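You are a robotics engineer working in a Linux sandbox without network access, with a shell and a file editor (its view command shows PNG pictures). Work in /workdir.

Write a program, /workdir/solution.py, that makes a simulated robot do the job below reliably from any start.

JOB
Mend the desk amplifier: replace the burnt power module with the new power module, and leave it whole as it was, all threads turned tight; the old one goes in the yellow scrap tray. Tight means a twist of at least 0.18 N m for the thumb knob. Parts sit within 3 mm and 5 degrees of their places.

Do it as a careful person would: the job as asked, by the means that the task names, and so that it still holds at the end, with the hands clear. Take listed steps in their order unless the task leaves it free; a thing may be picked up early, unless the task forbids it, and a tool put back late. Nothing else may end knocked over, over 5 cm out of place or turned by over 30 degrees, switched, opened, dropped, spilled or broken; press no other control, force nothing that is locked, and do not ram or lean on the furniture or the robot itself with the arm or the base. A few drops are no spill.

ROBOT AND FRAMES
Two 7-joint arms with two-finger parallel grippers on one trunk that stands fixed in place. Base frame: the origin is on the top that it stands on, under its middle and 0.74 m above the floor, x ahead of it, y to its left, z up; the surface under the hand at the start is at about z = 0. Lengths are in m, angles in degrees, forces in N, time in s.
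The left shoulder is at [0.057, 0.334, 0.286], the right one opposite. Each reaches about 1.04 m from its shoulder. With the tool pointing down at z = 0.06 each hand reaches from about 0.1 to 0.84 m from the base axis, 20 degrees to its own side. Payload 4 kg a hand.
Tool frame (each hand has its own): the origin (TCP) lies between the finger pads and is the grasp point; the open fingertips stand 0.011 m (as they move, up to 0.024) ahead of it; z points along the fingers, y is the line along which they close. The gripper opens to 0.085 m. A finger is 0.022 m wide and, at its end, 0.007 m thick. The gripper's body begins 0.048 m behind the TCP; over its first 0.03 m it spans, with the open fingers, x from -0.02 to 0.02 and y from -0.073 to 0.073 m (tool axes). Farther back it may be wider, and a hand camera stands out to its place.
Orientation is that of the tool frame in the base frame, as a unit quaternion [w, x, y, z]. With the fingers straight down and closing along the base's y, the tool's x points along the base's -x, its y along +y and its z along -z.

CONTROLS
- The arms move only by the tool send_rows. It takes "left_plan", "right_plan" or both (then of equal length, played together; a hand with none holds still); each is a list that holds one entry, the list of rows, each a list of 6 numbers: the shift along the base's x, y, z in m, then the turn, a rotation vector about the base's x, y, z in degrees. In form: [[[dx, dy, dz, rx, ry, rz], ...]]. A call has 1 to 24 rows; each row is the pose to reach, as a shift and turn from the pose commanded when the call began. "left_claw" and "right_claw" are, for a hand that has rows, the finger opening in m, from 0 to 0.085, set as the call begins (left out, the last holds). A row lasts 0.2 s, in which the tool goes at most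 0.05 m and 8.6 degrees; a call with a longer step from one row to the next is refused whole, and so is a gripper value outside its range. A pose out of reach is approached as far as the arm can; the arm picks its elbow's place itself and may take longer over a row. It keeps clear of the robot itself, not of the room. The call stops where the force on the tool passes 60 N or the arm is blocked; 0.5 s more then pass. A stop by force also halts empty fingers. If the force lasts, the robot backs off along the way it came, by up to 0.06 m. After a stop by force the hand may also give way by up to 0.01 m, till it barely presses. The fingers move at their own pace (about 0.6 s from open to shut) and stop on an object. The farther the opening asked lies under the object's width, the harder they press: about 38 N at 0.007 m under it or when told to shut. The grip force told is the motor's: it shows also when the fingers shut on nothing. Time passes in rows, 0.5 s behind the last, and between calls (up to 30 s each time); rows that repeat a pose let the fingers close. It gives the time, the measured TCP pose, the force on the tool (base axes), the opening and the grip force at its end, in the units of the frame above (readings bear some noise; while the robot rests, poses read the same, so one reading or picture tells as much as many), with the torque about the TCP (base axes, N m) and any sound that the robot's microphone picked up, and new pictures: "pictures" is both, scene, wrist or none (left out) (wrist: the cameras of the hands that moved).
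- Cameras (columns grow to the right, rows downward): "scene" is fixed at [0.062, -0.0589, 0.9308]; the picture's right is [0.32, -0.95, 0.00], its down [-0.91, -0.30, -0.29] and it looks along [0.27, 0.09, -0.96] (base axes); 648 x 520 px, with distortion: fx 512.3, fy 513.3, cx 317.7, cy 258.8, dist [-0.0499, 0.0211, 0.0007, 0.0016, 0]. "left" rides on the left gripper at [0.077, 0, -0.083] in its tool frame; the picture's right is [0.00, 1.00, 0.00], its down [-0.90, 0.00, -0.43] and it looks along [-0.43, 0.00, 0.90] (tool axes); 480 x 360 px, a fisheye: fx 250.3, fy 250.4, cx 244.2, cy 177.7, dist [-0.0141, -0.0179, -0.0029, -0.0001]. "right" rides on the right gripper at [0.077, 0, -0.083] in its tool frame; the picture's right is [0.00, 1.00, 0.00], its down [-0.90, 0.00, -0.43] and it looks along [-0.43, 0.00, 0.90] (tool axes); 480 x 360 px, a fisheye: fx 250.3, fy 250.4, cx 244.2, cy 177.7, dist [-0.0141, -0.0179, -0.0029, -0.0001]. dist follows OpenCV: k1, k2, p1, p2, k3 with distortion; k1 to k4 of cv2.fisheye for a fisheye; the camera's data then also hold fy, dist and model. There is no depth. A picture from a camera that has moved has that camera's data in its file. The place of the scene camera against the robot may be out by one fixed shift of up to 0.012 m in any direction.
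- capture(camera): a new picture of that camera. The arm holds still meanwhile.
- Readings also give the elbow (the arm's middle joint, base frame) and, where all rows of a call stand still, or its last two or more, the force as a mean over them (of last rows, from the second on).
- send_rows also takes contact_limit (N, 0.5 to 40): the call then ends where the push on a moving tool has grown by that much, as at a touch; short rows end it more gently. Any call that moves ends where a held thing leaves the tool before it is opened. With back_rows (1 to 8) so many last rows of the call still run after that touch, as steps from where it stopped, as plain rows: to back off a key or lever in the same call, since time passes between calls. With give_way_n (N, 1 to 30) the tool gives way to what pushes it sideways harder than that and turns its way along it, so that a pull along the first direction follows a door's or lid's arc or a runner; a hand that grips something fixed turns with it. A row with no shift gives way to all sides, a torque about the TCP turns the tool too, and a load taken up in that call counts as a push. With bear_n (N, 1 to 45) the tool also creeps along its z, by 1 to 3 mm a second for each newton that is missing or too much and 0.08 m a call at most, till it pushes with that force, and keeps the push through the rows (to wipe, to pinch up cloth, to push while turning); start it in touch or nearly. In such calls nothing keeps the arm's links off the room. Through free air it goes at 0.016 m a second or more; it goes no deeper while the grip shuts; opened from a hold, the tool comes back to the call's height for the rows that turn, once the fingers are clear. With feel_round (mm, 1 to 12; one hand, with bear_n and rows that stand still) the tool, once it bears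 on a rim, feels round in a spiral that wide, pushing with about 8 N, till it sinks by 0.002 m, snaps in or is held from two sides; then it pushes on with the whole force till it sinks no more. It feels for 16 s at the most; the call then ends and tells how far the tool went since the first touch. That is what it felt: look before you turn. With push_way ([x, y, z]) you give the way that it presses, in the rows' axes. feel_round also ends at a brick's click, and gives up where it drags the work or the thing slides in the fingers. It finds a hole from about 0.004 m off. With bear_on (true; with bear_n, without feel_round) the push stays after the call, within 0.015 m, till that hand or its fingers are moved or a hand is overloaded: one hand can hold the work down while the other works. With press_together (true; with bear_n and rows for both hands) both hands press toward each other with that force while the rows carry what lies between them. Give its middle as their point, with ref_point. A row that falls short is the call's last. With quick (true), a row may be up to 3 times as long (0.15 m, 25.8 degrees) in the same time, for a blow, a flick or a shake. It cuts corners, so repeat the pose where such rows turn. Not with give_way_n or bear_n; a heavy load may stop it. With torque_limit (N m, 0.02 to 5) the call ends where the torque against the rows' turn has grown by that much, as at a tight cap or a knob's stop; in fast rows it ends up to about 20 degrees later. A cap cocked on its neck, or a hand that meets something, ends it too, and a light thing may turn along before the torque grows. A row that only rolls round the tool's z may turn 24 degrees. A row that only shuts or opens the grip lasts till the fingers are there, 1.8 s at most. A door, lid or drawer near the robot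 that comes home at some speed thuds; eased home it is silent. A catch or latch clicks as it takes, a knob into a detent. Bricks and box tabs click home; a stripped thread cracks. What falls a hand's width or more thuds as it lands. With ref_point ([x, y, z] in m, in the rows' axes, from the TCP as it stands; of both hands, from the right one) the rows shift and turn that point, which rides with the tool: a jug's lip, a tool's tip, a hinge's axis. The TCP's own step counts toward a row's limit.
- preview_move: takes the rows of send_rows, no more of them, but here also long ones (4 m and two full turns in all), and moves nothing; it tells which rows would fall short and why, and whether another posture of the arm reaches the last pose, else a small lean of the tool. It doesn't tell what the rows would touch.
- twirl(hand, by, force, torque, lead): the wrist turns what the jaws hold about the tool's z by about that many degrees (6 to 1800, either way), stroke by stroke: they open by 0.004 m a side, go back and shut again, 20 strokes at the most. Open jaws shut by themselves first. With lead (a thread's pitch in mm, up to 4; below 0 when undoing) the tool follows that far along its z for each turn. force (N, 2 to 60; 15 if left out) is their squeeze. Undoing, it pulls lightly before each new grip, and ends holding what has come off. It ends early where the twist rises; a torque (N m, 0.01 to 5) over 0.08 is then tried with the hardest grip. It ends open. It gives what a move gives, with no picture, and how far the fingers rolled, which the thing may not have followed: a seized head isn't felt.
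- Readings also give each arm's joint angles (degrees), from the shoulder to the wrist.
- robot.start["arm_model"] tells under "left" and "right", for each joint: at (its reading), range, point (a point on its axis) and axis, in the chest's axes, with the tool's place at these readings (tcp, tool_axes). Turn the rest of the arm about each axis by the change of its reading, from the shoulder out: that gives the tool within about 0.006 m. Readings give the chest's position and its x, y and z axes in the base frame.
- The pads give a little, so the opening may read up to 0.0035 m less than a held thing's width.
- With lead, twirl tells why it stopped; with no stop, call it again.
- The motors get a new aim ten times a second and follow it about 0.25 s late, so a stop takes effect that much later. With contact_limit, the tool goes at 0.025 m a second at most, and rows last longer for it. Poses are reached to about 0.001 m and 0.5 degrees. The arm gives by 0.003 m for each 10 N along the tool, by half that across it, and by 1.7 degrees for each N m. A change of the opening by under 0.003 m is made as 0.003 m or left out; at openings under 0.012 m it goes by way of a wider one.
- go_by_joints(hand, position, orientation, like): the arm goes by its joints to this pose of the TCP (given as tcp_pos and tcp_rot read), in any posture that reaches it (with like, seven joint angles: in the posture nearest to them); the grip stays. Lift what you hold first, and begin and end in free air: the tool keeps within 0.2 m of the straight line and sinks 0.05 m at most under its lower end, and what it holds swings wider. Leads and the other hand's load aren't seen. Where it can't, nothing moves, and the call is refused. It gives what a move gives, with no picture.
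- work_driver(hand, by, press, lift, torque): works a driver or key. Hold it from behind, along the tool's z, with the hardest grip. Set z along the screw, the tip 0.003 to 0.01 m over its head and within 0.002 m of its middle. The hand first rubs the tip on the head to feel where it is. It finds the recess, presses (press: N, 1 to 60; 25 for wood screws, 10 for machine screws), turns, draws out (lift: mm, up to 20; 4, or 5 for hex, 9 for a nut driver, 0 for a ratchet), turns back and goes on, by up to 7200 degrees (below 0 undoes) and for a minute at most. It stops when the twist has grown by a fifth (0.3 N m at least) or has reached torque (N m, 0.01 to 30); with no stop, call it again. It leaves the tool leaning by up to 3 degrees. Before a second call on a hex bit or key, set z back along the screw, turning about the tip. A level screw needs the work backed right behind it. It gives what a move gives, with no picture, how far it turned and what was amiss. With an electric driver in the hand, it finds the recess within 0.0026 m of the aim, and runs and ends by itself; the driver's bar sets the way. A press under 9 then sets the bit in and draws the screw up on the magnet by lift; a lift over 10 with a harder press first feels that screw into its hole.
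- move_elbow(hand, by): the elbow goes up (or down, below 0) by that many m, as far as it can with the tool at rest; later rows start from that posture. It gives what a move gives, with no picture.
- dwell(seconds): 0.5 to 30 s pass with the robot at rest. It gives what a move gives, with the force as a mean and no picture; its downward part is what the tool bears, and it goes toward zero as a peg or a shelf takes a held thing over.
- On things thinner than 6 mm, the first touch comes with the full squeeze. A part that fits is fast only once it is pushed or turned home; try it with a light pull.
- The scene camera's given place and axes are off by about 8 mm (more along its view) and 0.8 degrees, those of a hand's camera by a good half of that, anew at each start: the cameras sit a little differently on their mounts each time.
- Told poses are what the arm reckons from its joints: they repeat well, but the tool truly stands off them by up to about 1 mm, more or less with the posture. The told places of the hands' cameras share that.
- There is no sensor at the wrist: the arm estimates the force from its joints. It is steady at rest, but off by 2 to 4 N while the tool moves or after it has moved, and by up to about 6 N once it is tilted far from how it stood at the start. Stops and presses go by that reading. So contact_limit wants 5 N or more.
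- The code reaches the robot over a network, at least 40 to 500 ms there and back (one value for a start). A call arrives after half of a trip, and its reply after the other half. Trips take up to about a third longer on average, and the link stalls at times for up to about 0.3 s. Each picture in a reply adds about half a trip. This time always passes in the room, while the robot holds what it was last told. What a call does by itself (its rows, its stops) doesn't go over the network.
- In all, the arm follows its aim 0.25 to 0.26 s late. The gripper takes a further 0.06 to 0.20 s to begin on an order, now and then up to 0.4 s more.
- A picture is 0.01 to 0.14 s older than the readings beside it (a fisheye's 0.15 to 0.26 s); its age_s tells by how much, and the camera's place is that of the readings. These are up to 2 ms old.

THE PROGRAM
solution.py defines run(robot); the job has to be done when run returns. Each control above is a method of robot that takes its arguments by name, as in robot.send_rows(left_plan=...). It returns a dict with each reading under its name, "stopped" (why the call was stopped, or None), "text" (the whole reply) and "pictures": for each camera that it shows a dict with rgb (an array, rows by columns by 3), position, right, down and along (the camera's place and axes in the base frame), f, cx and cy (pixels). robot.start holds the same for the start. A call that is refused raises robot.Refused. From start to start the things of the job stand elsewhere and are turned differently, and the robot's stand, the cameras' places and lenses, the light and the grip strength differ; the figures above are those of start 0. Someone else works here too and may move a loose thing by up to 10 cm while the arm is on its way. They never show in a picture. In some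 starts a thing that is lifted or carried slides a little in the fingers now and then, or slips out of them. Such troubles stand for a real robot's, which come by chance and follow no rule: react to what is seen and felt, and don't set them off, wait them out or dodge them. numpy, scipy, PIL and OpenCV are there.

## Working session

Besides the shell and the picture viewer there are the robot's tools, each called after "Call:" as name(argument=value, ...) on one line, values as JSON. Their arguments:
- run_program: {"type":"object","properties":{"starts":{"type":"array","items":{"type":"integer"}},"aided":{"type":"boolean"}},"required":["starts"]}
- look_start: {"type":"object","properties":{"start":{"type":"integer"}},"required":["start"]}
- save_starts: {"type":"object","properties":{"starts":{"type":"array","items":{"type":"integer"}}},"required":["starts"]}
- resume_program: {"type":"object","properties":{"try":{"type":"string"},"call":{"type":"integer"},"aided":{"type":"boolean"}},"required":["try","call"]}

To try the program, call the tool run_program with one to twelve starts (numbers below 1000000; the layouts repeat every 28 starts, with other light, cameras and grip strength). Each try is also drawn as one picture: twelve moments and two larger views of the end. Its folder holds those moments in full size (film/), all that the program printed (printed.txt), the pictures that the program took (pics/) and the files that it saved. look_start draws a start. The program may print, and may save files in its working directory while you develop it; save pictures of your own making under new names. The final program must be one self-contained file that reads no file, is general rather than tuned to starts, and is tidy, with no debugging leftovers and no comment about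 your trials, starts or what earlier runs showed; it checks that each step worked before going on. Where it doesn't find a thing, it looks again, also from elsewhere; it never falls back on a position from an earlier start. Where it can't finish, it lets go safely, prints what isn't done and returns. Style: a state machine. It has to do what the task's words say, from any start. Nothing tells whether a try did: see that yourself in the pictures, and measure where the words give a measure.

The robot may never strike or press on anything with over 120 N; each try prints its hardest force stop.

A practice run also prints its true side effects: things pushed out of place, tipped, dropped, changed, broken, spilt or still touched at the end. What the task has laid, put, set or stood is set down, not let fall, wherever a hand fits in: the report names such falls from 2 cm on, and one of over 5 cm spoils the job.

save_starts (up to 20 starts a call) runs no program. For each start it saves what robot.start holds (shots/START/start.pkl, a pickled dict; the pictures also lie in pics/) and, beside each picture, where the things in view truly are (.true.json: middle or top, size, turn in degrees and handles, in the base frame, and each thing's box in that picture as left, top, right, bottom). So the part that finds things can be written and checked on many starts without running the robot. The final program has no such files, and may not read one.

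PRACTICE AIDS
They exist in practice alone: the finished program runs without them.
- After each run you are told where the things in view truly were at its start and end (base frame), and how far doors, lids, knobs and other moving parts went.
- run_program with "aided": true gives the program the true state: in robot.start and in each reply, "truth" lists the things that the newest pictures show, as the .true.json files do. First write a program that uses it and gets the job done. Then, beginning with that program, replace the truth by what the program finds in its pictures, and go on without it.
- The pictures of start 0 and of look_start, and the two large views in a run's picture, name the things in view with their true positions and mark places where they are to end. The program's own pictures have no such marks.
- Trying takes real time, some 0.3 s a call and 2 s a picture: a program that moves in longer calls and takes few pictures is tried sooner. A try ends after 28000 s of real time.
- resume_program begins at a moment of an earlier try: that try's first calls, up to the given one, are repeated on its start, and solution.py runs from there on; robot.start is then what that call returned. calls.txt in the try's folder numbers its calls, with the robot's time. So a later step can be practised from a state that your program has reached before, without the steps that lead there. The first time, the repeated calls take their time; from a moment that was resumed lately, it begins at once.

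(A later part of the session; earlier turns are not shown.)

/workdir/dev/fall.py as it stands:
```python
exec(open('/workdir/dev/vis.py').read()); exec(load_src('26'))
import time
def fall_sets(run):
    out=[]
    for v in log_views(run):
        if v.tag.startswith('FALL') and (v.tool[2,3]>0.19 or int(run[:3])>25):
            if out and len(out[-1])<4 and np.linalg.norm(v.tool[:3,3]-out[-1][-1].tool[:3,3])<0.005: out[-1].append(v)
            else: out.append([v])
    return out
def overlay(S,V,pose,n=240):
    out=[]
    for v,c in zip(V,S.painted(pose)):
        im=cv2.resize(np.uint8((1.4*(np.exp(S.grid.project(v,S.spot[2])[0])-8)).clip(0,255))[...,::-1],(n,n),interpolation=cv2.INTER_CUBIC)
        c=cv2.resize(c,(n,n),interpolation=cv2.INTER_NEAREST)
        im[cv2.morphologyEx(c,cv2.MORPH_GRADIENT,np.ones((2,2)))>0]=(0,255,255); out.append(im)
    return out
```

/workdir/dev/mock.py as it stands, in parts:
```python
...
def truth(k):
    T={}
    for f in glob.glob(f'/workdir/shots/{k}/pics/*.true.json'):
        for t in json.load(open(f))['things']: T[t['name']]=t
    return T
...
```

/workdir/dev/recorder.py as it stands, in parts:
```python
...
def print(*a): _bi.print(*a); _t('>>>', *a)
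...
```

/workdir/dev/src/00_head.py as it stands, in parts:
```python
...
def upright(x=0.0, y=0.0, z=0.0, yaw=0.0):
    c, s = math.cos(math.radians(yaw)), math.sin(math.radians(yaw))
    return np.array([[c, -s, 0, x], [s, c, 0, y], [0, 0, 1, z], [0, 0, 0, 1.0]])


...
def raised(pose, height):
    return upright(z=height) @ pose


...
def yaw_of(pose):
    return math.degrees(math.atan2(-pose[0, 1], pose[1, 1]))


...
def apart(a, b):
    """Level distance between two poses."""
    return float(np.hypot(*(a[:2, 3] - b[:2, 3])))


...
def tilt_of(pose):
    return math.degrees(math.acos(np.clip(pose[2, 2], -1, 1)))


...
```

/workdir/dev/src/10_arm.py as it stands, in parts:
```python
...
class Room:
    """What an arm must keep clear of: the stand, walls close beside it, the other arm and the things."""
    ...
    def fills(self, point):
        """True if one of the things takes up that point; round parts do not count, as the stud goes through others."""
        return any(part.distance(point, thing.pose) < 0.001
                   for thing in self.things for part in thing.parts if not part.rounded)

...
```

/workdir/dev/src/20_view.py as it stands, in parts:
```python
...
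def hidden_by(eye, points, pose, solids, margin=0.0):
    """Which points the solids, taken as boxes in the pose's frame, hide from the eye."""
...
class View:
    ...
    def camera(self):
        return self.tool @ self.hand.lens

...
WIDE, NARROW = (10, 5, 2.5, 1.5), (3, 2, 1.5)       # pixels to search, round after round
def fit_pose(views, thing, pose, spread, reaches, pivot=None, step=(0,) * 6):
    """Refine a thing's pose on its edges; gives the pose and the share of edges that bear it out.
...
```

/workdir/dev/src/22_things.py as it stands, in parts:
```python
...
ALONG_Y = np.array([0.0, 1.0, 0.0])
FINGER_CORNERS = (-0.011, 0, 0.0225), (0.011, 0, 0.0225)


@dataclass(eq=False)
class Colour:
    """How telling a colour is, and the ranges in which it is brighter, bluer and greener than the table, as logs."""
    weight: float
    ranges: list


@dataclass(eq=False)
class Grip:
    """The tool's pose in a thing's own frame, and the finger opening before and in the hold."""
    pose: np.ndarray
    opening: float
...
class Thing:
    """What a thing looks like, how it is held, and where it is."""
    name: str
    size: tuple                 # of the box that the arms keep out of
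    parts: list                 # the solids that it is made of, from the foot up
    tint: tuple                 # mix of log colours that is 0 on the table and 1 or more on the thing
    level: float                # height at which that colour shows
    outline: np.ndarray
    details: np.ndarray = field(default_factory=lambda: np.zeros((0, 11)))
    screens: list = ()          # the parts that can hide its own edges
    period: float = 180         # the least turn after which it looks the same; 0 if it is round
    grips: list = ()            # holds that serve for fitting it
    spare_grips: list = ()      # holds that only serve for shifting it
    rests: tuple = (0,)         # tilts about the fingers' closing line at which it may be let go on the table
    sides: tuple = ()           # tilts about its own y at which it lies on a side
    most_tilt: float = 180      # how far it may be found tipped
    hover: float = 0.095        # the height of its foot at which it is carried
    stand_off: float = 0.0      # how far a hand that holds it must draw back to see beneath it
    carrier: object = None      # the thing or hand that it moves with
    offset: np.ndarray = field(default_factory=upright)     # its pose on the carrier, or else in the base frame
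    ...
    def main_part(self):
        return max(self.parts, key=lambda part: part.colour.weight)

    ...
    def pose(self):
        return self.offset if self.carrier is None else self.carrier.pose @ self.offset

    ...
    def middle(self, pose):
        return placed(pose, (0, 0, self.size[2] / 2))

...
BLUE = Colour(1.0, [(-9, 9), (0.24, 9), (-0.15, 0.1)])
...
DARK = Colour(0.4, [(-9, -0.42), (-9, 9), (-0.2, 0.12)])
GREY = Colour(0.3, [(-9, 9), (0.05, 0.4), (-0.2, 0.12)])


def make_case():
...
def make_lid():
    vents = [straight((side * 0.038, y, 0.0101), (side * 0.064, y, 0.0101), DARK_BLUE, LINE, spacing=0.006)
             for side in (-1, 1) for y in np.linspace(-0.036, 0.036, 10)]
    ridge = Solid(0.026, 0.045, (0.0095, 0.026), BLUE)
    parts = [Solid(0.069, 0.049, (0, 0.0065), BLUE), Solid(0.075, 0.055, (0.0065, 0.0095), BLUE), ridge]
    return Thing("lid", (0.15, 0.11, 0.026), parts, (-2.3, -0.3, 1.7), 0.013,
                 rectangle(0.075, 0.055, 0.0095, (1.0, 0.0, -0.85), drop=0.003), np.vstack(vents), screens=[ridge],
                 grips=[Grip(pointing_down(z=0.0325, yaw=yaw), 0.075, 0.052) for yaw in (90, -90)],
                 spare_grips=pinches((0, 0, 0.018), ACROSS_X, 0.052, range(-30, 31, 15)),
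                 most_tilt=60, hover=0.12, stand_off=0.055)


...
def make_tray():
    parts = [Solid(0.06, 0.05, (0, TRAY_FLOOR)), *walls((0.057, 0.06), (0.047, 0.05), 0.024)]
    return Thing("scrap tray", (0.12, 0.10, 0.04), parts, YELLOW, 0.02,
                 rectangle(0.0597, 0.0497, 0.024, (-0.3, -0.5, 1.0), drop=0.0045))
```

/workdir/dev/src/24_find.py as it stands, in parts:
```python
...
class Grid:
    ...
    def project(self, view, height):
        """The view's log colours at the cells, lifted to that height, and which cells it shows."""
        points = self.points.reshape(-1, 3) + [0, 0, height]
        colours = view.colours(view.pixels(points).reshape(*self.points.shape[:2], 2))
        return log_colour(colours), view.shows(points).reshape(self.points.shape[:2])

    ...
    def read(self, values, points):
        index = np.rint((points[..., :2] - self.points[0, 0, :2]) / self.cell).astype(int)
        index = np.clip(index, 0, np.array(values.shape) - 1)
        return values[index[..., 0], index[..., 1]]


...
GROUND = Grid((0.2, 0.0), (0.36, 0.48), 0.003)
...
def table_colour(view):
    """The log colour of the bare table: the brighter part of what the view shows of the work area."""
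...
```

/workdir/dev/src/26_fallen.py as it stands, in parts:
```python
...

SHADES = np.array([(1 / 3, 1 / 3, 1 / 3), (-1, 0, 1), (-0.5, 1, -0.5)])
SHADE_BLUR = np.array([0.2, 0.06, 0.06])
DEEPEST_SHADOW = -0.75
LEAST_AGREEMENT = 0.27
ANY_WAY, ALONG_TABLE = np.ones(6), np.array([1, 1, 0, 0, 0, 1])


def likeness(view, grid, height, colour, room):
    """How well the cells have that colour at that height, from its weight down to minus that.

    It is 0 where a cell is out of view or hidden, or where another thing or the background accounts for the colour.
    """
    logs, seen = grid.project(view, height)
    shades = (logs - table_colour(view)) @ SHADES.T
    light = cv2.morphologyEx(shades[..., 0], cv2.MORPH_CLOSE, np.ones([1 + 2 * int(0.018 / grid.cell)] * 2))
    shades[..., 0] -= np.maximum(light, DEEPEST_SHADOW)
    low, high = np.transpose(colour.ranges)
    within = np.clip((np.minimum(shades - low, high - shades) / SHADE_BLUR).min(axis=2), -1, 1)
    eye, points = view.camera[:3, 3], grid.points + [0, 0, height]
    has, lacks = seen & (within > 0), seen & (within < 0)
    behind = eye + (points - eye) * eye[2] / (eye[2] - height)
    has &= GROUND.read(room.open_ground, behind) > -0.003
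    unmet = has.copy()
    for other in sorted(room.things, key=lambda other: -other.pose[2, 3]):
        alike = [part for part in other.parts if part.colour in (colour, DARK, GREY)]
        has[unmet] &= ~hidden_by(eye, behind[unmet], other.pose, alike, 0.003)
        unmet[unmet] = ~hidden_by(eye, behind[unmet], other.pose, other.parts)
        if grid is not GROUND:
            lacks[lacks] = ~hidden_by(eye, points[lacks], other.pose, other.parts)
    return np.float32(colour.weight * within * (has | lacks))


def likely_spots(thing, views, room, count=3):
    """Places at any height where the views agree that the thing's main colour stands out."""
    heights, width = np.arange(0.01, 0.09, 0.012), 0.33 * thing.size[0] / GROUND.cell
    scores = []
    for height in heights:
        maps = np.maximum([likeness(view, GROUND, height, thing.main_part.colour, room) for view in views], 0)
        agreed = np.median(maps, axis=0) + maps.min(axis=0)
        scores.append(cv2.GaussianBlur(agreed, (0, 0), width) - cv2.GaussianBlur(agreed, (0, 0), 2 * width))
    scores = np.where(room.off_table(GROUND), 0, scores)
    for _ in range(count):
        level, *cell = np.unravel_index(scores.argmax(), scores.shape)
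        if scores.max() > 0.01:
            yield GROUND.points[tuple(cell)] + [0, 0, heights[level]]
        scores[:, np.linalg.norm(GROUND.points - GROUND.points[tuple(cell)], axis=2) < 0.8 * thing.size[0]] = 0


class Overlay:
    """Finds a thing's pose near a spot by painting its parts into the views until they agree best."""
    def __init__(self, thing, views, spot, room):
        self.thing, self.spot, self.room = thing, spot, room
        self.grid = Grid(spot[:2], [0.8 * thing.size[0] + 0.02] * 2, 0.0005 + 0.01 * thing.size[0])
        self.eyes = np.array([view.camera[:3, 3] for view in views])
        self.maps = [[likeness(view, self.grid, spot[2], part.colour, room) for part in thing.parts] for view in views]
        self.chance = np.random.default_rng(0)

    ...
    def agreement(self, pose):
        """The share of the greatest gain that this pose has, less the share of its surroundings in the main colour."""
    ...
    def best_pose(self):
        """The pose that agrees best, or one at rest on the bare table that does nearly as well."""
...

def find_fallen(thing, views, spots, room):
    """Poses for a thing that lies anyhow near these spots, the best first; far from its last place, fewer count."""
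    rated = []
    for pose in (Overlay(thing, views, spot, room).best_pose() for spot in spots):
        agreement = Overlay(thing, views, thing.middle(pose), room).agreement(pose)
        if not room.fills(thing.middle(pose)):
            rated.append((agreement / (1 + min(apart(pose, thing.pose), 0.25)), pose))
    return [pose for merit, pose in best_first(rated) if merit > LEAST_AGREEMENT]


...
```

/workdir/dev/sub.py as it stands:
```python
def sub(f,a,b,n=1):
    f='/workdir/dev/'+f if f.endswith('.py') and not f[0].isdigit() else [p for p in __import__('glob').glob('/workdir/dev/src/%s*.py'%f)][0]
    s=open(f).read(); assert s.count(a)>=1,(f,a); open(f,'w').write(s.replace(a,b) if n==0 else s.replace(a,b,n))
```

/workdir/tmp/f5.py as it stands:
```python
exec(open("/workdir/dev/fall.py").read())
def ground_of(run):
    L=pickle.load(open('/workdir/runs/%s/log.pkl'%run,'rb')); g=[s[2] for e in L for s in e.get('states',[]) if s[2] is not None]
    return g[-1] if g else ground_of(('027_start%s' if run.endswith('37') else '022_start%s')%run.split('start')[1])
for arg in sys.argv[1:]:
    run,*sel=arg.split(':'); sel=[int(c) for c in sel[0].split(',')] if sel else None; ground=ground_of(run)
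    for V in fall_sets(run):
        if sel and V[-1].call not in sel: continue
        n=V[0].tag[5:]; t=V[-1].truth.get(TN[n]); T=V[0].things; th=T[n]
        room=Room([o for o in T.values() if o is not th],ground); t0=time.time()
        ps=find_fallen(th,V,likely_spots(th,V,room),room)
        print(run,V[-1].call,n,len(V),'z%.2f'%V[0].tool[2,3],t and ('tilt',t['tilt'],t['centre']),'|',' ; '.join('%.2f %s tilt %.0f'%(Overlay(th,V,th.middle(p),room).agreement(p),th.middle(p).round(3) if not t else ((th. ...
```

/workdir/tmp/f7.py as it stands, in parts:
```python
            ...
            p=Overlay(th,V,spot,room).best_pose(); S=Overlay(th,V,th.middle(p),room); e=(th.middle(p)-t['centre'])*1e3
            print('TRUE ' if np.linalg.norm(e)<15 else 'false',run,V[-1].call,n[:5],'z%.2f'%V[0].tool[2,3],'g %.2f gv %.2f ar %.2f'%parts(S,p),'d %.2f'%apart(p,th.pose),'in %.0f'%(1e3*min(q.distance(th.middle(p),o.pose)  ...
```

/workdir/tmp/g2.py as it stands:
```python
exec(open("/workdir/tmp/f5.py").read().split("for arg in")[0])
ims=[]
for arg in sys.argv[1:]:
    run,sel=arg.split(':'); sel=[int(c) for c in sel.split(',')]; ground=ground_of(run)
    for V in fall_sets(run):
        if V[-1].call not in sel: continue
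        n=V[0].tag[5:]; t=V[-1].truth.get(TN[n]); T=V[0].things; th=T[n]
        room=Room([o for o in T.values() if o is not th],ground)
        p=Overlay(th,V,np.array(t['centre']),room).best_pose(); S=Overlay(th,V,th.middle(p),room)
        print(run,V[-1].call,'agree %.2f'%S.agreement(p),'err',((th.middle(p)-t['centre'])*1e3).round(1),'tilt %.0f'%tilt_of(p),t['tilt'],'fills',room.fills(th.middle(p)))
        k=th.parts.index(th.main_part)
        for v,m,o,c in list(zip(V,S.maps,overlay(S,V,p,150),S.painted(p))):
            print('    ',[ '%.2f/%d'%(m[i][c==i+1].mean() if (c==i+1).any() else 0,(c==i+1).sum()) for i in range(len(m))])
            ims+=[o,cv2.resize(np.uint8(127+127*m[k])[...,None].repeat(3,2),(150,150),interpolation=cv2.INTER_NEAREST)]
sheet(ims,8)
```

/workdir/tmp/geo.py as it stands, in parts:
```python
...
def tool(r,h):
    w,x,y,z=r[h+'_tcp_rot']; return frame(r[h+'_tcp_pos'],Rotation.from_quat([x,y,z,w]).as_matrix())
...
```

View /workdir/tmp/m1.png

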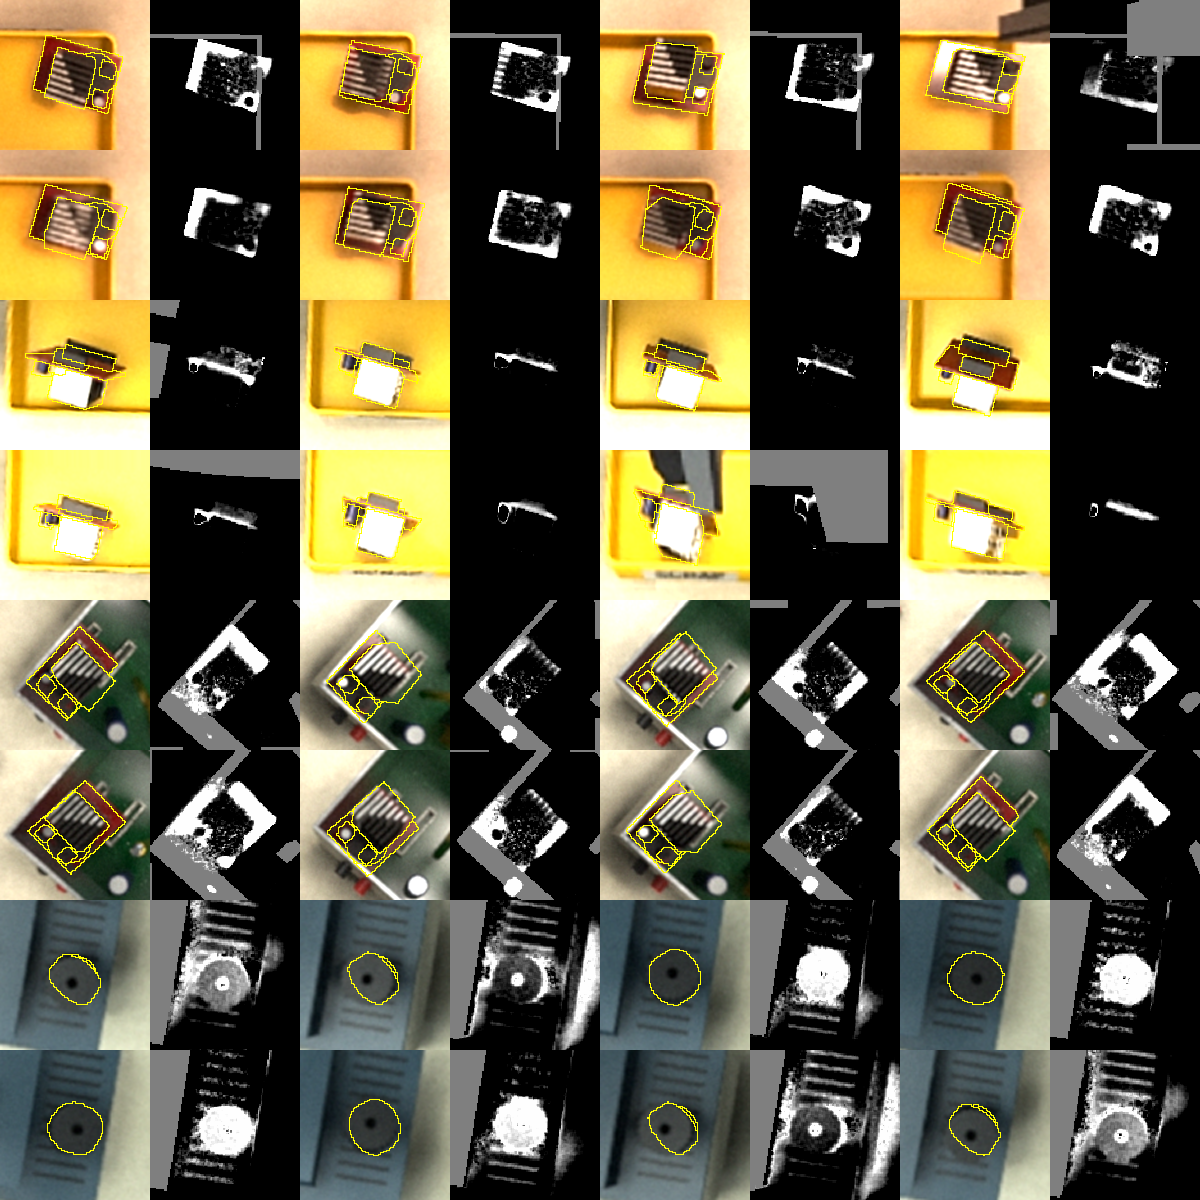

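```bash
cd /workdir && cp -r dev/src tmp/src_040 && cat > tmp/e1.py <<'EOF'
exec(open('/workdir/dev/sub.py').read())
sub('22','''    weight: float
    ranges: list
''','''    weight: float
    ranges: list

    def within(self, shades):
        """How far these shades lie within the ranges, from 1 down to -1."""
        low, high = np.transpose(self.ranges)
        return np.clip((np.minimum(shades - low, high - shades) / SHADE_BLUR).min(axis=-1), -1, 1)
''')
sub('22','''FINGER_CORNERS = (-0.011, 0, 0.0225), (0.011, 0, 0.0225)
''','''FINGER_CORNERS = (-0.011, 0, 0.0225), (0.011, 0, 0.0225)
SHADES = np.array([(1 / 3, 1 / 3, 1 / 3), (-1, 0, 1), (-0.5, 1, -0.5)])
SHADE_BLUR = np.array([0.2, 0.06, 0.06])
''')
sub('22','''    screens: list = ()          # the parts that can hide its own edges
''','''    screens: list = ()          # the parts that can hide its own edges
    paint: Colour = None        # its colour, if that is plain all over and others can lie on it
''')
sub('22','''GREY = Colour(0.3, [(-9, 9), (0.05, 0.4), (-0.2, 0.12)])
''','''GREY = Colour(0.3, [(-9, 9), (0.05, 0.4), (-0.2, 0.12)])
AMBER = Colour(1.0, [(-9, 9), (-9, -0.3), (0.1, 9)])
''')
sub('22','''most_tilt=60, hover=0.12, stand_off=0.055)''','''paint=BLUE, most_tilt=60, hover=0.12, stand_off=0.055)''')
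sub('22','''(-0.3, -0.5, 1.0), drop=0.0045))''','''(-0.3, -0.5, 1.0), drop=0.0045), paint=AMBER)''')
sub('26','''SHADES = np.array([(1 / 3, 1 / 3, 1 / 3), (-1, 0, 1), (-0.5, 1, -0.5)])
SHADE_BLUR = np.array([0.2, 0.06, 0.06])
''','')
s=open('/workdir/dev/src/26_fallen.py').read()
a=s.index('def likeness('); b=s.index('def likely_spots(')
s=s[:a]+'''class Layer:
    """What a view shows of a grid's cells, lifted to a height, in a room whose things are known."""

    def __init__(self, view, grid, height, room):
        logs, self.seen = grid.project(view, height)
        self.shades = (logs - table_colour(view)) @ SHADES.T
        light = cv2.morphologyEx(self.shades[..., 0], cv2.MORPH_CLOSE, np.ones([1 + 2 * int(0.018 / grid.cell)] * 2))
        self.shades[..., 0] -= np.maximum(light, DEEPEST_SHADOW)
        self.eye, self.points = view.camera[:3, 3], grid.points + [0, 0, height]
        self.behind = self.eye + (self.points - self.eye) * self.eye[2] / (self.eye[2] - height)
        self.over_table = GROUND.read(room.open_ground, self.behind) > -0.003
        self.things = sorted(room.things, key=lambda thing: -thing.pose[2, 3])

    def having(self, colour):
        """The cells that have that colour, though neither another thing nor the background accounts for it."""
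        has = self.seen & self.over_table & (colour.within(self.shades) > 0)
        unmet = has.copy()
        for thing in self.things:
            alike = [part for part in thing.parts if part.colour in (colour, DARK, GREY)]
            has[unmet] &= ~hidden_by(self.eye, self.behind[unmet], thing.pose, alike, 0.003)
            unmet[unmet] = ~hidden_by(self.eye, self.behind[unmet], thing.pose, thing.parts)
        return has * colour.within(self.shades)

    def likeness(self, colour):
        """How well the cells have that colour, from its weight down to minus that; 0 where that cannot be told."""
        lacks = self.seen & (colour.within(self.shades) < 0)
        for thing in self.things:
            lacks[lacks] = ~hidden_by(self.eye, self.points[lacks], thing.pose, thing.parts)
        return np.float32(colour.weight * (self.having(colour) + lacks * colour.within(self.shades)))

    def contrast(self):
        """How far the cells stand out from a plainly painted thing behind them, from 0 to 1."""
        contrast, unmet = np.zeros(self.seen.shape, np.float32), self.seen.copy()
        for thing in self.things:
            met = unmet.copy()
            met[unmet] = hidden_by(self.eye, self.behind[unmet], thing.pose, thing.parts)
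            unmet &= ~met
            if thing.paint is not None:
                contrast[met] = np.maximum(-thing.paint.within(self.shades[met]), 0)
        return contrast


'''+s[b:]
open('/workdir/dev/src/26_fallen.py','w').write(s)
sub('26','''        maps = np.maximum([likeness(view, GROUND, height, thing.main_part.colour, room) for view in views], 0)
''','''        maps = np.float32([Layer(view, GROUND, height, room).having(thing.main_part.colour) for view in views])
''')
sub('26','''        self.maps = [[likeness(view, self.grid, spot[2], part.colour, room) for part in thing.parts] for view in views]
''','''        self.maps = [[layer.likeness(part.colour) for part in thing.parts] + CONTRAST_WEIGHT * layer.contrast()
                     for layer in (Layer(view, self.grid, spot[2], room) for view in views)]
''')
sub('26','''LEAST_AGREEMENT = 0.27
''','''LEAST_AGREEMENT = 0.27
CONTRAST_WEIGHT = 0.3
''')
sub('26','''def find_fallen(''','''def fit_standing(thing, views, pose):
    """The best fit on the edges of a thing that stands more or less upright there, and the share of edges for it."""
    level = upright(*thing.middle(pose) - [0, 0, thing.size[2] / 2], yaw_of(pose))
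    guesses = [raised(guess, -drop) @ upright(yaw=turn) for guess in (level, pose) if tilt_of(guess) < 35
               for drop in (0, 0.008) for turn in (0, 180) if turn < max(thing.period, 1)]
    return max((fit_pose(views, thing, guess, LOOSELY, WIDE) for guess in guesses), key=lambda fit: fit[1])


def find_fallen(''')
sub('26','''ANY_WAY, ALONG''','''LOOSELY = (0.01, 0.01, 0.01, 8, 8, 20)
ANY_WAY, ALONG''')
EOF
python3 tmp/e1.py && sed -i 's/sheet(ims,8)/sheet(ims,8)/' tmp/g2.py && sed -i "s/        k=th.parts.index/        q,s=fit_standing(th,V,p); print('   edges %.2f'%s,((th.middle(q)-t['centre'])*1e3).round(1),'tilt %.0f'%tilt_of(q))\n        k=th.parts.index/" tmp/g2.py && python3 tmp/g2.py 041_start26:119,127 041_start22:192,200 041_start12:129,137 041_start7:66,58 | grep -v "^     "; ls runs | awk -F_ '{print $1}' | uniq -c | tail -22
```

```text
041_start26 119 agree 0.64 err [-0.2  0.6 -3. ] tilt 18 17 fills False
   edges 0.79 [ 0.3 -0.   0.2] tilt 17
041_start26 127 agree 0.70 err [ 2.9 -0.2 -0.2] tilt 27 17 fills False
   edges 0.73 [ 0.5 -0.3  0.3] tilt 18
041_start22 192 agree 0.74 err [ 1.9 -1.2 -0.5] tilt 96 103 fills False
   edges 0.28 [4.6 0.4 4.5] tilt 30
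041_start22 200 agree 0.57 err [ 0.6 -1.1  1.2] tilt 102 103 fills False
   edges 0.35 [6.9 0.4 9.6] tilt 6
041_start12 129 agree 0.26 err [-0.  -0.4 11.7] tilt 14 0 fills False
   edges 0.62 [ 0.3  1.6 -0.2] tilt 11
041_start12 137 agree 0.29 err [0.5 0.1 8.2] tilt 10 0 fills False
   edges 0.64 [0.6 1.7 0.1] tilt 10
041_start7 58 agree 0.43 err [-1.2 -0.5  0.9] tilt 3 0 fills False
   edges 0.58 [-0.7 -0.7  0.1] tilt 4
041_start7 66 agree 0.41 err [-1.   0.2  0.2] tilt 14 0 fills False
   edges 0.57 [-1.1  1.   0.6] tilt 14
     12 020
      1 021
     12 022
      1 023
      1 024
      1 025
      1 026
      6 027
      1 028
      1 029
      1 030
      1 031
      1 032
      1 033
      1 034
      1 035
      1 036
     12 037
     12 038
     12 039
     12 040
     12 041
```

```bash
cd /workdir && cat > tmp/g3.py <<'EOF'
exec(open("/workdir/tmp/f5.py").read().split("for arg in")[0])
cv2.setNumThreads(1)
out=[]
for run in sys.argv[2:]:
    try: sets=fall_sets(run); ground=ground_of(run) if sets else None
    except Exception as e: print(run,'skip',repr(e)[:80]); continue
    seen=Counter()
    for V in sets:
        n=V[0].tag[5:]; t=V[-1].truth.get(TN[n]); T=V[0].things; th=T[n]
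        if not t: continue
        key=(n,tuple(t['centre']),tuple(V[0].tool[:3,3].round(2))); seen[key]+=1; seen[key[:2]]+=1
        if seen[key]>1 or seen[key[:2]]>7: continue
        room=Room([o for o in T.values() if o is not th],ground)
        for spot in likely_spots(th,V,room):
            p=Overlay(th,V,spot,room).best_pose(); S=Overlay(th,V,th.middle(p),room); a=S.agreement(p)
            q,s=fit_standing(th,V,p); aq=Overlay(th,V,th.middle(q),room).agreement(q)
            r=dict(run=run,call=V[-1].call,name=n,z=V[0].tool[2,3],n=len(V),truth=t,p=p,a=a,q=q,s=s,aq=aq,d=apart(p,th.pose),fills=room.fills(th.middle(p)),e=(th.middle(p)-t['centre'])*1e3,eq=(th.middle(q)-t['centre'])*1e3)
            out.append(r)
            print('TRUE ' if np.linalg.norm(r['e'])<15 else 'false',run,r['call'],n[:5],'z%.2f'%r['z'],'a %.2f'%a,'d %.2f'%r['d'],'F' if r['fills'] else '-','tilt %.0f/%s'%(tilt_of(p),t['tilt']),r['e'].round(0),'| s %.2f aq %.2f tilt %.0f'%(s,aq,tilt_of(q)),r['eq'].round(0),flush=True)
    pickle.dump(out,open(sys.argv[1],'wb'))
EOF
export OMP_NUM_THREADS=1 OPENBLAS_NUM_THREADS=1
(python3 tmp/g3.py tmp/c1.pkl $(cd runs; ls -d 041_*) $(cd runs; ls -d 037_* | head -6) > tmp/c1.txt 2>&1 &) ; (python3 tmp/g3.py tmp/c2.pkl $(cd runs; ls -d 039_* 038_*) $(cd runs; ls -d 037_* | tail -6) > tmp/c2.txt 2>&1 &); sleep 420; wc -l tmp/c1.txt tmp/c2.txt; tail -3 tmp/c1.txt tmp/c2.txt
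```

```text
  38 tmp/c1.txt
  27 tmp/c2.txt
  65 totaltail: option used in invalid context -- 3
```

```bash
cd /workdir && grep -v "track\|  load\|contact" runs/041_start13/trace.txt | cut -c1-230 | sed -n '20,200p' | head -90
```

```text
[96 446s]   fallen lid 4 agree 0.84 [ 0.359 -0.237  0.013] tilt 0 bottom 0.0000 ('err', array([ 1. , -0.1,  0. ]), 'tilt', 0)
[96 446s]   fallen lid 4 agree 0.82 [ 0.361 -0.237  0.013] tilt 0 bottom 0.0000 ('err', array([ 2.6, -0.1,  0. ]), 'tilt', 0)
[104 485s]   fallen lid 4 agree 0.81 [ 0.359 -0.237  0.013] tilt 0 bottom 0.0000 ('err', array([1.2, 0.2, 0. ]), 'tilt', 0)
[104 485s] ===== LID_OFF
[106 498s] ===== OLD_OUT
[106 498s]   pick burnt module right (0.2154 -0.0627 0.0070) y-123.1 t0.0 err(-0.5 0.2 0.0) -0 tilt 0 grip (0.0000 -0.0040 0.0460) y-0.0 t0.0 lean 0 w26 gap 0.043
   [120 524s send_rows] pop 
[129 533s]   set_down burnt module (0.2501 0.1968 0.0040) y-90.5 t0.0 tilt 0 lean 0
[133 539s] INJECT ('OLD_OUT', 'down', 0.005) (0.2498 0.1972 0.0209) y-90.3 t0.2
>>> While trying to put the burnt module into the scrap tray: the burnt module slipped out of the fingers.
[134 541s]   search burnt module
[142 563s]   fallen burnt module not found 4 [[0.23, 0.189, 0.01], [0.263, 0.18, 0.01], [0.239, 0.222, 0.022]] ([0.25, 0.198, 0.022], 0)
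[150 612s]   fallen burnt module not found 4 [[0.23, 0.195, 0.022], [0.266, 0.18, 0.01], [0.239, 0.228, 0.01]] ([0.25, 0.198, 0.022], 0)
[158 662s]   fallen burnt module 4 agree 0.30 [0.25  0.195 0.022] tilt 14 bottom 0.0000 ('err', array([ 0.3, -3.2, -0.3]), 'tilt', 0)
[166 712s]   fallen burnt module 4 agree 0.27 [0.25  0.198 0.019] tilt 1 bottom 0.0015 ('err', array([-0.3, -0.1, -2.8]), 'tilt', 0)
[166 712s]   pick burnt module right (0.2497 0.1981 0.0017) y-90.1 t0.6 err(-0.1 -0.3 -2.3) 3 tilt 0 grip (0.0000 -0.0040 0.0458) y90.0 t0.0 lean 1 w30 gap 0.010
[175 752s]   set_down burnt module (0.3680 -0.0720 0.0000) y-120.0 t0.0 tilt 0 lean 0
>>> While trying to put the burnt module into the scrap tray: the burnt module was shifted to where it can be gripped.
[181 764s]   search burnt module
[192 792s]   fallen burnt module 4 agree 0.47 [ 0.368 -0.072  0.018] tilt 0 bottom 0.0000 ('err', array([ 0.2, -0. , -0.5]), 'tilt', 0)
[192 792s]   fallen burnt module 4 agree 0.34 [ 0.291 -0.036  0.03 ] tilt 89 bottom 0.0058 ('err', array([-77.1,  35.9,  11.5]), 'tilt', 0)
[200 840s]   fallen burnt module 4 agree 0.52 [ 0.368 -0.072  0.018] tilt 0 bottom 0.0000 ('err', array([-0.1,  0.3, -0.5]), 'tilt', 0)
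[200 840s] ===== OLD_OUT
[200 840s]   pick burnt module right (0.3679 -0.0717 0.0000) y-120.3 t0.0 err(-0.2 -0.3 0.0) -0 tilt 0 grip (0.0000 -0.0040 0.0458) y90.0 t0.0 lean 0 w30 gap 0.010
   [216 898s go_by_joints]  stopped (right hand): the held thing left the tool; the commanded pose is now the measured one
>>> While trying to put the burnt module into the scrap tray: the burnt module slipped out of the fingers.
[216 898s]   search burnt module
[227 924s]   fallen burnt module 4 agree 0.55 [ 0.409 -0.017  0.019] tilt 103 bottom 0.0000 ('err', array([ 0.4,  0.2, -0.1]), 'tilt', 103)
[237 980s]   fallen burnt module 4 agree 0.57 [ 0.409 -0.016  0.019] tilt 103 bottom 0.0000 ('err', array([ 0.1,  0.8, -0.1]), 'tilt', 103)
[237 980s]   pick burnt module right (0.4105 0.0008 0.0228) y85.1 t77.0 err(17.9 -0.0 28.8) 179 tilt 103 grip (0.0128 -0.0040 0.0430) y-0.0 t60.0 lean 43 w26 gap 0.010
   [248 1035s go_by_joints]  stopped (right hand): the held thing left the tool; the commanded pose is now the measured one
>>> While trying to put the burnt module into the scrap tray: the burnt module slipped out of the fingers.
[249 1036s]   search burnt module
[260 1063s]   fallen burnt module 4 agree 0.67 [ 0.233 -0.179  0.019] tilt 103 bottom 0.0000 ('err', array([-0.1,  0.5, -0.1]), 'tilt', 103)
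[260 1063s]   fallen burnt module 4 agree 0.67 [ 0.233 -0.18   0.019] tilt 103 bottom 0.0000 ('err', array([ 0.2, -0.1, -0.1]), 'tilt', 103)
[268 1111s]   fallen burnt module 4 agree 0.63 [ 0.233 -0.18   0.019] tilt 103 bottom 0.0000 ('err', array([ 0.1,  0.3, -0.1]), 'tilt', 103)
[268 1111s]   pick burnt module left (0.2200 -0.1906 0.0228) y-140.2 t77.0 err(16.7 -0.2 28.8) -178 tilt 103 grip (0.0130 0.0000 0.0175) y-0.0 t60.0 lean 43 w54 gap 0.006
[277 1174s]   set_down burnt module (0.0703 -0.1119 0.0045) y-60.0 t15.0 tilt 15 lean 46
>>> While trying to put the burnt module into the scrap tray: the burnt module was let go before it stood upright.
[283 1187s]   search burnt module
[292 1208s]   fallen burnt module 4 agree 0.51 [ 0.066 -0.105  0.018] tilt 0 bottom 0.0000 ('err', array([-0.2,  0.1, -0.5]), 'tilt', 0)
[292 1208s]   fallen burnt module 4 agree 0.50 [ 0.066 -0.105  0.018] tilt 0 bottom 0.0000 ('err', array([-0.3,  0.3, -0.5]), 'tilt', 0)
[292 1208s]   fallen burnt module 4 agree 0.50 [ 0.066 -0.105  0.018] tilt 0 bottom 0.0000 ('err', array([-0.4, -0.2, -0.5]), 'tilt', 0)
[300 1256s]   fallen burnt module 4 agree 0.51 [ 0.066 -0.105  0.018] tilt 0 bottom 0.0000 ('err', array([-0.3,  0.1, -0.5]), 'tilt', 0)
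[300 1256s] ===== OLD_OUT
[300 1256s]   pick burnt module left (0.0657 -0.1049 0.0000) y-61.8 t0.0 err(-0.2 -0.2 0.0) 0 tilt 0 grip (0.0000 -0.0040 0.0460) y180.0 t0.0 lean 0 w26 gap 0.036
[317 1298s]   set_down burnt module (0.2500 0.1953 0.0040) y45.0 t0.0 tilt 0 lean 0
[323 1310s]   confirm burnt module s0.76 off 0.3 err(0.2 -0.4 0.0) 0 tilt 0
[323 1310s] ===== NEW_IN
[323 1310s]   pick new module left (0.1780 -0.2574 0.0000) y43.6 t0.0 err(-0.3 -0.3 0.0) 180 tilt 0 grip (0.0000 -0.0040 0.0460) y180.0 t0.0 lean 0 w26 gap 0.012
>>> While trying to plug the new module in: the new module stands elsewhere now.
[326 1315s] ===== NEW_IN
[326 1315s]   pick new module left (0.1778 -0.2571 0.0000) y-136.0 t0.0 err(0.2 -0.1 0.0) -0 tilt 0 grip (0.0000 -0.0040 0.0460) y-0.0 t0.0 lean 0 w26 gap 0.010
[339 1332s] INJECT ('NEW_IN', 'travel', 0.417) (0.2037 -0.1827 0.0978) y-130.9 t0.3
>>> While trying to plug the new module in: the new module slipped out of the fingers.
[339 1332s]   search new module
[347 1352s]   fallen new module 4 agree 0.56 [ 0.157 -0.122  0.019] tilt 103 bottom 0.0000 ('err', array([ 0.7,  0.2, -0.1]), 'tilt', 103)
[347 1352s]   fallen new module 4 agree 0.56 [ 0.156 -0.122  0.019] tilt 103 bottom 0.0000 ('err', array([ 0.4,  0.4, -0.1]), 'tilt', 103)
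[355 1401s]   fallen new module 4 agree 0.61 [ 0.157 -0.122  0.019] tilt 103 bottom 0.0000 ('err', array([ 0.7,  0.4, -0.1]), 'tilt', 103)
[355 1401s]   pick new module left (0.1694 -0.1103 0.0228) y-138.4 t77.0 err(-17.8 0.2 28.8) 180 tilt 103 grip (-0.0145 0.0000 0.0061) y-0.0 t75.0 lean 2 w54 gap 0.010
[364 1445s]   set_down new module (0.1845 -0.1412 0.0228) y-120.0 t77.0 tilt 103 lean 2
>>> While trying to plug the new module in: the new module was let go before it stood upright.
[369 1457s]   search new module
[377 1476s]   fallen new module 4 agree 0.59 [ 0.176 -0.156  0.019] tilt 103 bottom 0.0000 ('err', array([-0. ,  0.7, -0.1]), 'tilt', 103)
[377 1476s]   fallen new module 4 agree 0.58 [ 0.176 -0.156  0.019] tilt 103 bottom 0.0000 ('err', array([-0.1,  0.6, -0.1]), 'tilt', 103)
[385 1524s]   fallen new module 4 agree 0.58 [ 0.176 -0.156  0.019] tilt 103 bottom 0.0000 ('err', array([-0.1,  1. , -0.1]), 'tilt', 103)
[385 1524s]   pick new module left (0.1844 -0.1413 0.0228) y-119.9 t77.0 err(-17.8 -0.6 28.8) 179 tilt 103 grip (-0.0145 0.0000 0.0061) y-0.0 t75.0 lean 2 w54 gap 0.010
[394 1564s]   set_down new module (0.1845 -0.1412 0.0228) y-120.0 t77.0 tilt 103 lean 2
>>> While trying to plug the new module in: the new module was let go before it stood upright.
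[399 1577s]   search new module
[407 1596s]   fallen new module 4 agree 0.60 [ 0.176 -0.156  0.019] tilt 103 bottom 0.0000 ('err', array([-0. ,  0.5, -0.1]), 'tilt', 103)
[407 1596s]   fallen new module 4 agree 0.60 [ 0.176 -0.157  0.019] tilt 103 bottom 0.0000 ('err', array([-0. ,  0.4, -0.1]), 'tilt', 103)
[415 1644s]   fallen new module 4 agree 0.59 [ 0.176 -0.157  0.019] tilt 103 bottom 0.0000 ('err', array([-0.1,  0.3, -0.1]), 'tilt', 103)
[415 1644s]   pick new module left (0.1844 -0.1419 0.0228) y-119.8 t77.0 err(-17.3 -0.2 28.8) 179 tilt 103 grip (-0.0145 0.0000 0.0061) y-0.0 t75.0 lean 2 w54 gap 0.010
[424 1685s]   set_down new module (0.1845 -0.1412 0.0228) y-120.0 t77.0 tilt 103 lean 4
>>> While trying to plug the new module in: the new module was let go before it stood upright.
[429 1697s]   search new module
[437 1716s]   fallen new module 4 agree 0.60 [ 0.176 -0.156  0.019] tilt 103 bottom 0.0000 ('err', array([ 0.9,  0.5, -0.1]), 'tilt', 103)
[437 1716s]   fallen new module 4 agree 0.60 [ 0.176 -0.157  0.019] tilt 103 bottom 0.0000 ('err', array([ 1. ,  0.5, -0.1]), 'tilt', 103)
[445 1765s]   fallen new module 4 agree 0.58 [ 0.176 -0.156  0.019] tilt 103 bottom 0.0000 ('err', array([ 0.8,  0.6, -0.1]), 'tilt', 103)
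[445 1765s]   pick new module left (0.1843 -0.1417 0.0228) y-119.9 t77.0 err(-17.9 0.4 28.8) -180 tilt 103 grip (-0.0145 0.0000 0.0061) y-0.0 t75.0 lean 2 w54 gap 0.010
[454 1805s]   set_down new module (0.1845 -0.1412 0.0228) y-120.0 t77.0 tilt 103 lean 5
>>> While trying to plug the new module in: the new module was let go before it stood upright.
[459 1817s]   search new module
[467 1836s]   fallen new module 4 agree 0.60 [ 0.176 -0.157  0.019] tilt 103 bottom 0.0000 ('err', array([-0. ,  0.5, -0.1]), 'tilt', 103)
[467 1836s]   fallen new module 4 agree 0.60 [ 0.176 -0.157  0.019] tilt 103 bottom 0.0000 ('err', array([ 0.3,  0.4, -0.1]), 'tilt', 103)
[475 1884s]   fallen new module 4 agree 0.59 [ 0.176 -0.156  0.019] tilt 103 bottom 0.0000 ('err', array([-0.1,  0.6, -0.1]), 'tilt', 103)
[475 1884s]   pick new module left (0.1846 -0.1417 0.0228) y-120.9 t77.0 err(-17.5 -0.4 28.8) 179 tilt 103 grip (-0.0145 0.0000 0.0061) y-0.0 t75.0 lean 2 w54 gap 0.010
[484 1924s]   set_down new module (0.1845 -0.1412 0.0228) y-120.0 t77.0 tilt 103 lean 3
>>> While trying to plug the new module in: the new module was let go before it stood upright.
```

```bash
cd /workdir && cat dev/mock.py; wc -l tmp/c1.txt tmp/c2.txt
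```

```text
import pickle,time,sys,glob,json
exec(''.join(open(f).read() for f in sorted(glob.glob('/workdir/dev/src/*.py'))))
np.set_printoptions(precision=3,suppress=True,linewidth=200)
def truth(k):
    T={}
    for f in glob.glob(f'/workdir/shots/{k}/pics/*.true.json'):
        for t in json.load(open(f))['things']: T[t['name']]=t
    return T
class Fake:
    class Refused(Exception): pass
    def __init__(s,k):
        s.start=pickle.load(open(f'/workdir/shots/{k}/start.pkl','rb')); s.start['stopped']=None; s.st=dict(s.start); s.t=0; s.n=0
        s.arms={h:Arm(s.start,h) for h in HANDS}; s.mingap=np.ones(5)
    def setq(s,h,q):
        p=s.arms[h].chain(q)[2][0]; x,y,z,w=Rotation.from_matrix(p[:3,:3]).as_quat()
        s.st=dict(s.st); s.st.update({h+'_joint angles':list(q),h+'_tcp_pos':list(p[:3,3]),h+'_tcp_rot':[w,x,y,z],'stopped':None,'heard':None}); s.n+=1
        hand=[x for x in s.job.hands if x.name==h][0]
        if s.job.overviews: s.mingap=np.minimum(s.mingap,hand.gaps(np.array([q]),hand.other.posture,touching=s.job.room.things)[0])
    def go_by_joints(s,hand,position,orientation,like):
        s.t+=0.9+np.abs(np.array(like)-s.st[hand+'_joint angles']).max()/20; s.setq(hand,np.array(like)); return s.st
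    def send_rows(s,**kw):
        h='left' if 'left_plan' in kw else 'right'; rows=np.array(kw[h+'_plan'][0]); s.t+=0.7+0.2*len(rows)
        assert np.linalg.norm(np.diff(rows[:,:3],axis=0,prepend=0),axis=1).max()<0.05
        hand=[x for x in s.job.hands if x.name==h][0]
        q=np.array([s.st[h+'_joint angles']]); p0=s.arms[h].chain(q)[2][0]; stop=None
        if 'contact_limit' in kw and hand.load is not None:
            z=hand.load.pose[2,3]; floors=[f for f in s.floors(hand.load) if z+rows[-1,2]<f]
            if floors: rows=rows*max(0,(z-floors[0]))/-rows[-1,2]; stop='touch'
        for r in rows:
            g=frame(p0[:3,3]+r[:3],Rotation.from_rotvec(r[3:],degrees=True).as_matrix()@p0[:3,:3])
            for _ in range(2): q=s.arms[h].nearer(q,g[None])[0]
        assert s.arms[h].slack(q)[0]>0,('limit',q)
        s.setq(h,q[0]); s.st['stopped']=stop
        if kw.get('contact_limit',0)>15: s.st['heard']='snap'
        if h+'_claw' in kw: s.st[h+'_gripper_width']=kw[h+'_claw']+(0.012 if any(f.name=='take' for f in __import__('traceback').extract_stack()) else 0)
        return s.st
    def floors(s,t):
        j=s.job
        if apart(t.pose,j.case.pose)<0.06: return [{'lid':0.042,'thumb knob':0.0735}.get(t.name,0.007)]
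        return [0.004 if apart(t.pose,j.tray.pose)<0.04 else 0.0]
    def twirl(s,hand,by,**kw):
        s.st=dict(s.st); s.t+=200 if abs(by)>400 else 30
        s.st.update({'fingers rolled':2200*np.sign(by) if abs(by)>400 else by,'stopped':('come off' if by<0 else 'torque asked') if abs(by)>400 else None}); return s.st
def play(k,verbose=False,shift=None):
    T=truth(k); r=Fake(k); turned='leaflet' not in T
    P=lambda n: upright(*T[n]['centre'][:2],0,T[n]['yaw'])
    log=[]
    class J(Job):
        def notice(s,thing,views,near=False):
            if thing is s.case: s.case.put(P('amplifier lid'))
            if thing is s.new and s.new.lost and not any('*' in l for l in log): s.new.put(P('new power module') if shift is None else shift)
            if thing is s.tray: s.tray.put(upright(0.05,-0.195,0,90) if turned else P('yellow scrap tray'))
            return True
        def calibrate(s,hand,views): s.look_round(hand,(*s.case.pose[:2,3],0.14),count=3); hand.calibrated=True
        def map_ground(s):
            x,y=GROUND.points[...,0],GROUND.points[...,1]
            bare=((x<0.35)&(y>-0.38)&(y<0.42)&((x>-0.05)|(abs(y)>0.25))) if turned else ((x>-0.05)&(y>-0.42)&(y<0.38)&~GROUND.covered_by(P('leaflet'),(0.42,0.193)))
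            bare&=(np.hypot(x-0.02,y)>0.06)
            i,o=(cv2.distanceTransform(np.uint8(m),cv2.DIST_L2,5) for m in (bare,~bare)); s.room.open_ground=(i-o)*GROUND.cell
        def track(s,hand,thing): pass
        def confirm(s,*a): pass
        def search(s,t): t.lost=False; log.append('SEARCH'); s.survey_from((*t.pose[:2,3],0.2))
        def pick(s,t,h,g,st):
            log.append('%s:%s%s %.3f'%(t.name.split()[0],h.name[0],'' if g in t.grips else '*(w%.0f lean%.0f z%.0f)'%(g.width*1e3,lean_of(t.pose@g.pose),g.pose[2,3]*1e3),st.gap)); return super().pick(t,h,g,st)
        def set_down(s,h,p,c=None):
            log.append('>(%.2f %.2f)'%tuple(p[:2,3])); return super().set_down(h,p,c)
        def straddle_knob(s,*a):
            h=super().straddle_knob(*a); log.append('tw:'+h.name[0]); return h
    Hand.look=lambda s: None
    flip=iter([1,0]*99); globals()['share_tinted']=lambda *a: next(flip)
    job=r.job=J(r); t=time.time(); job.run()
    print(k,'sim %.0f calls %d cpu %.1f'%(r.t,r.n,time.time()-t),r.mingap,' '.join(log))
if __name__=='__main__':
    for k in map(int,sys.argv[1:]): play(k)
  39 tmp/c1.txt
  30 tmp/c2.txt
  69 total
```

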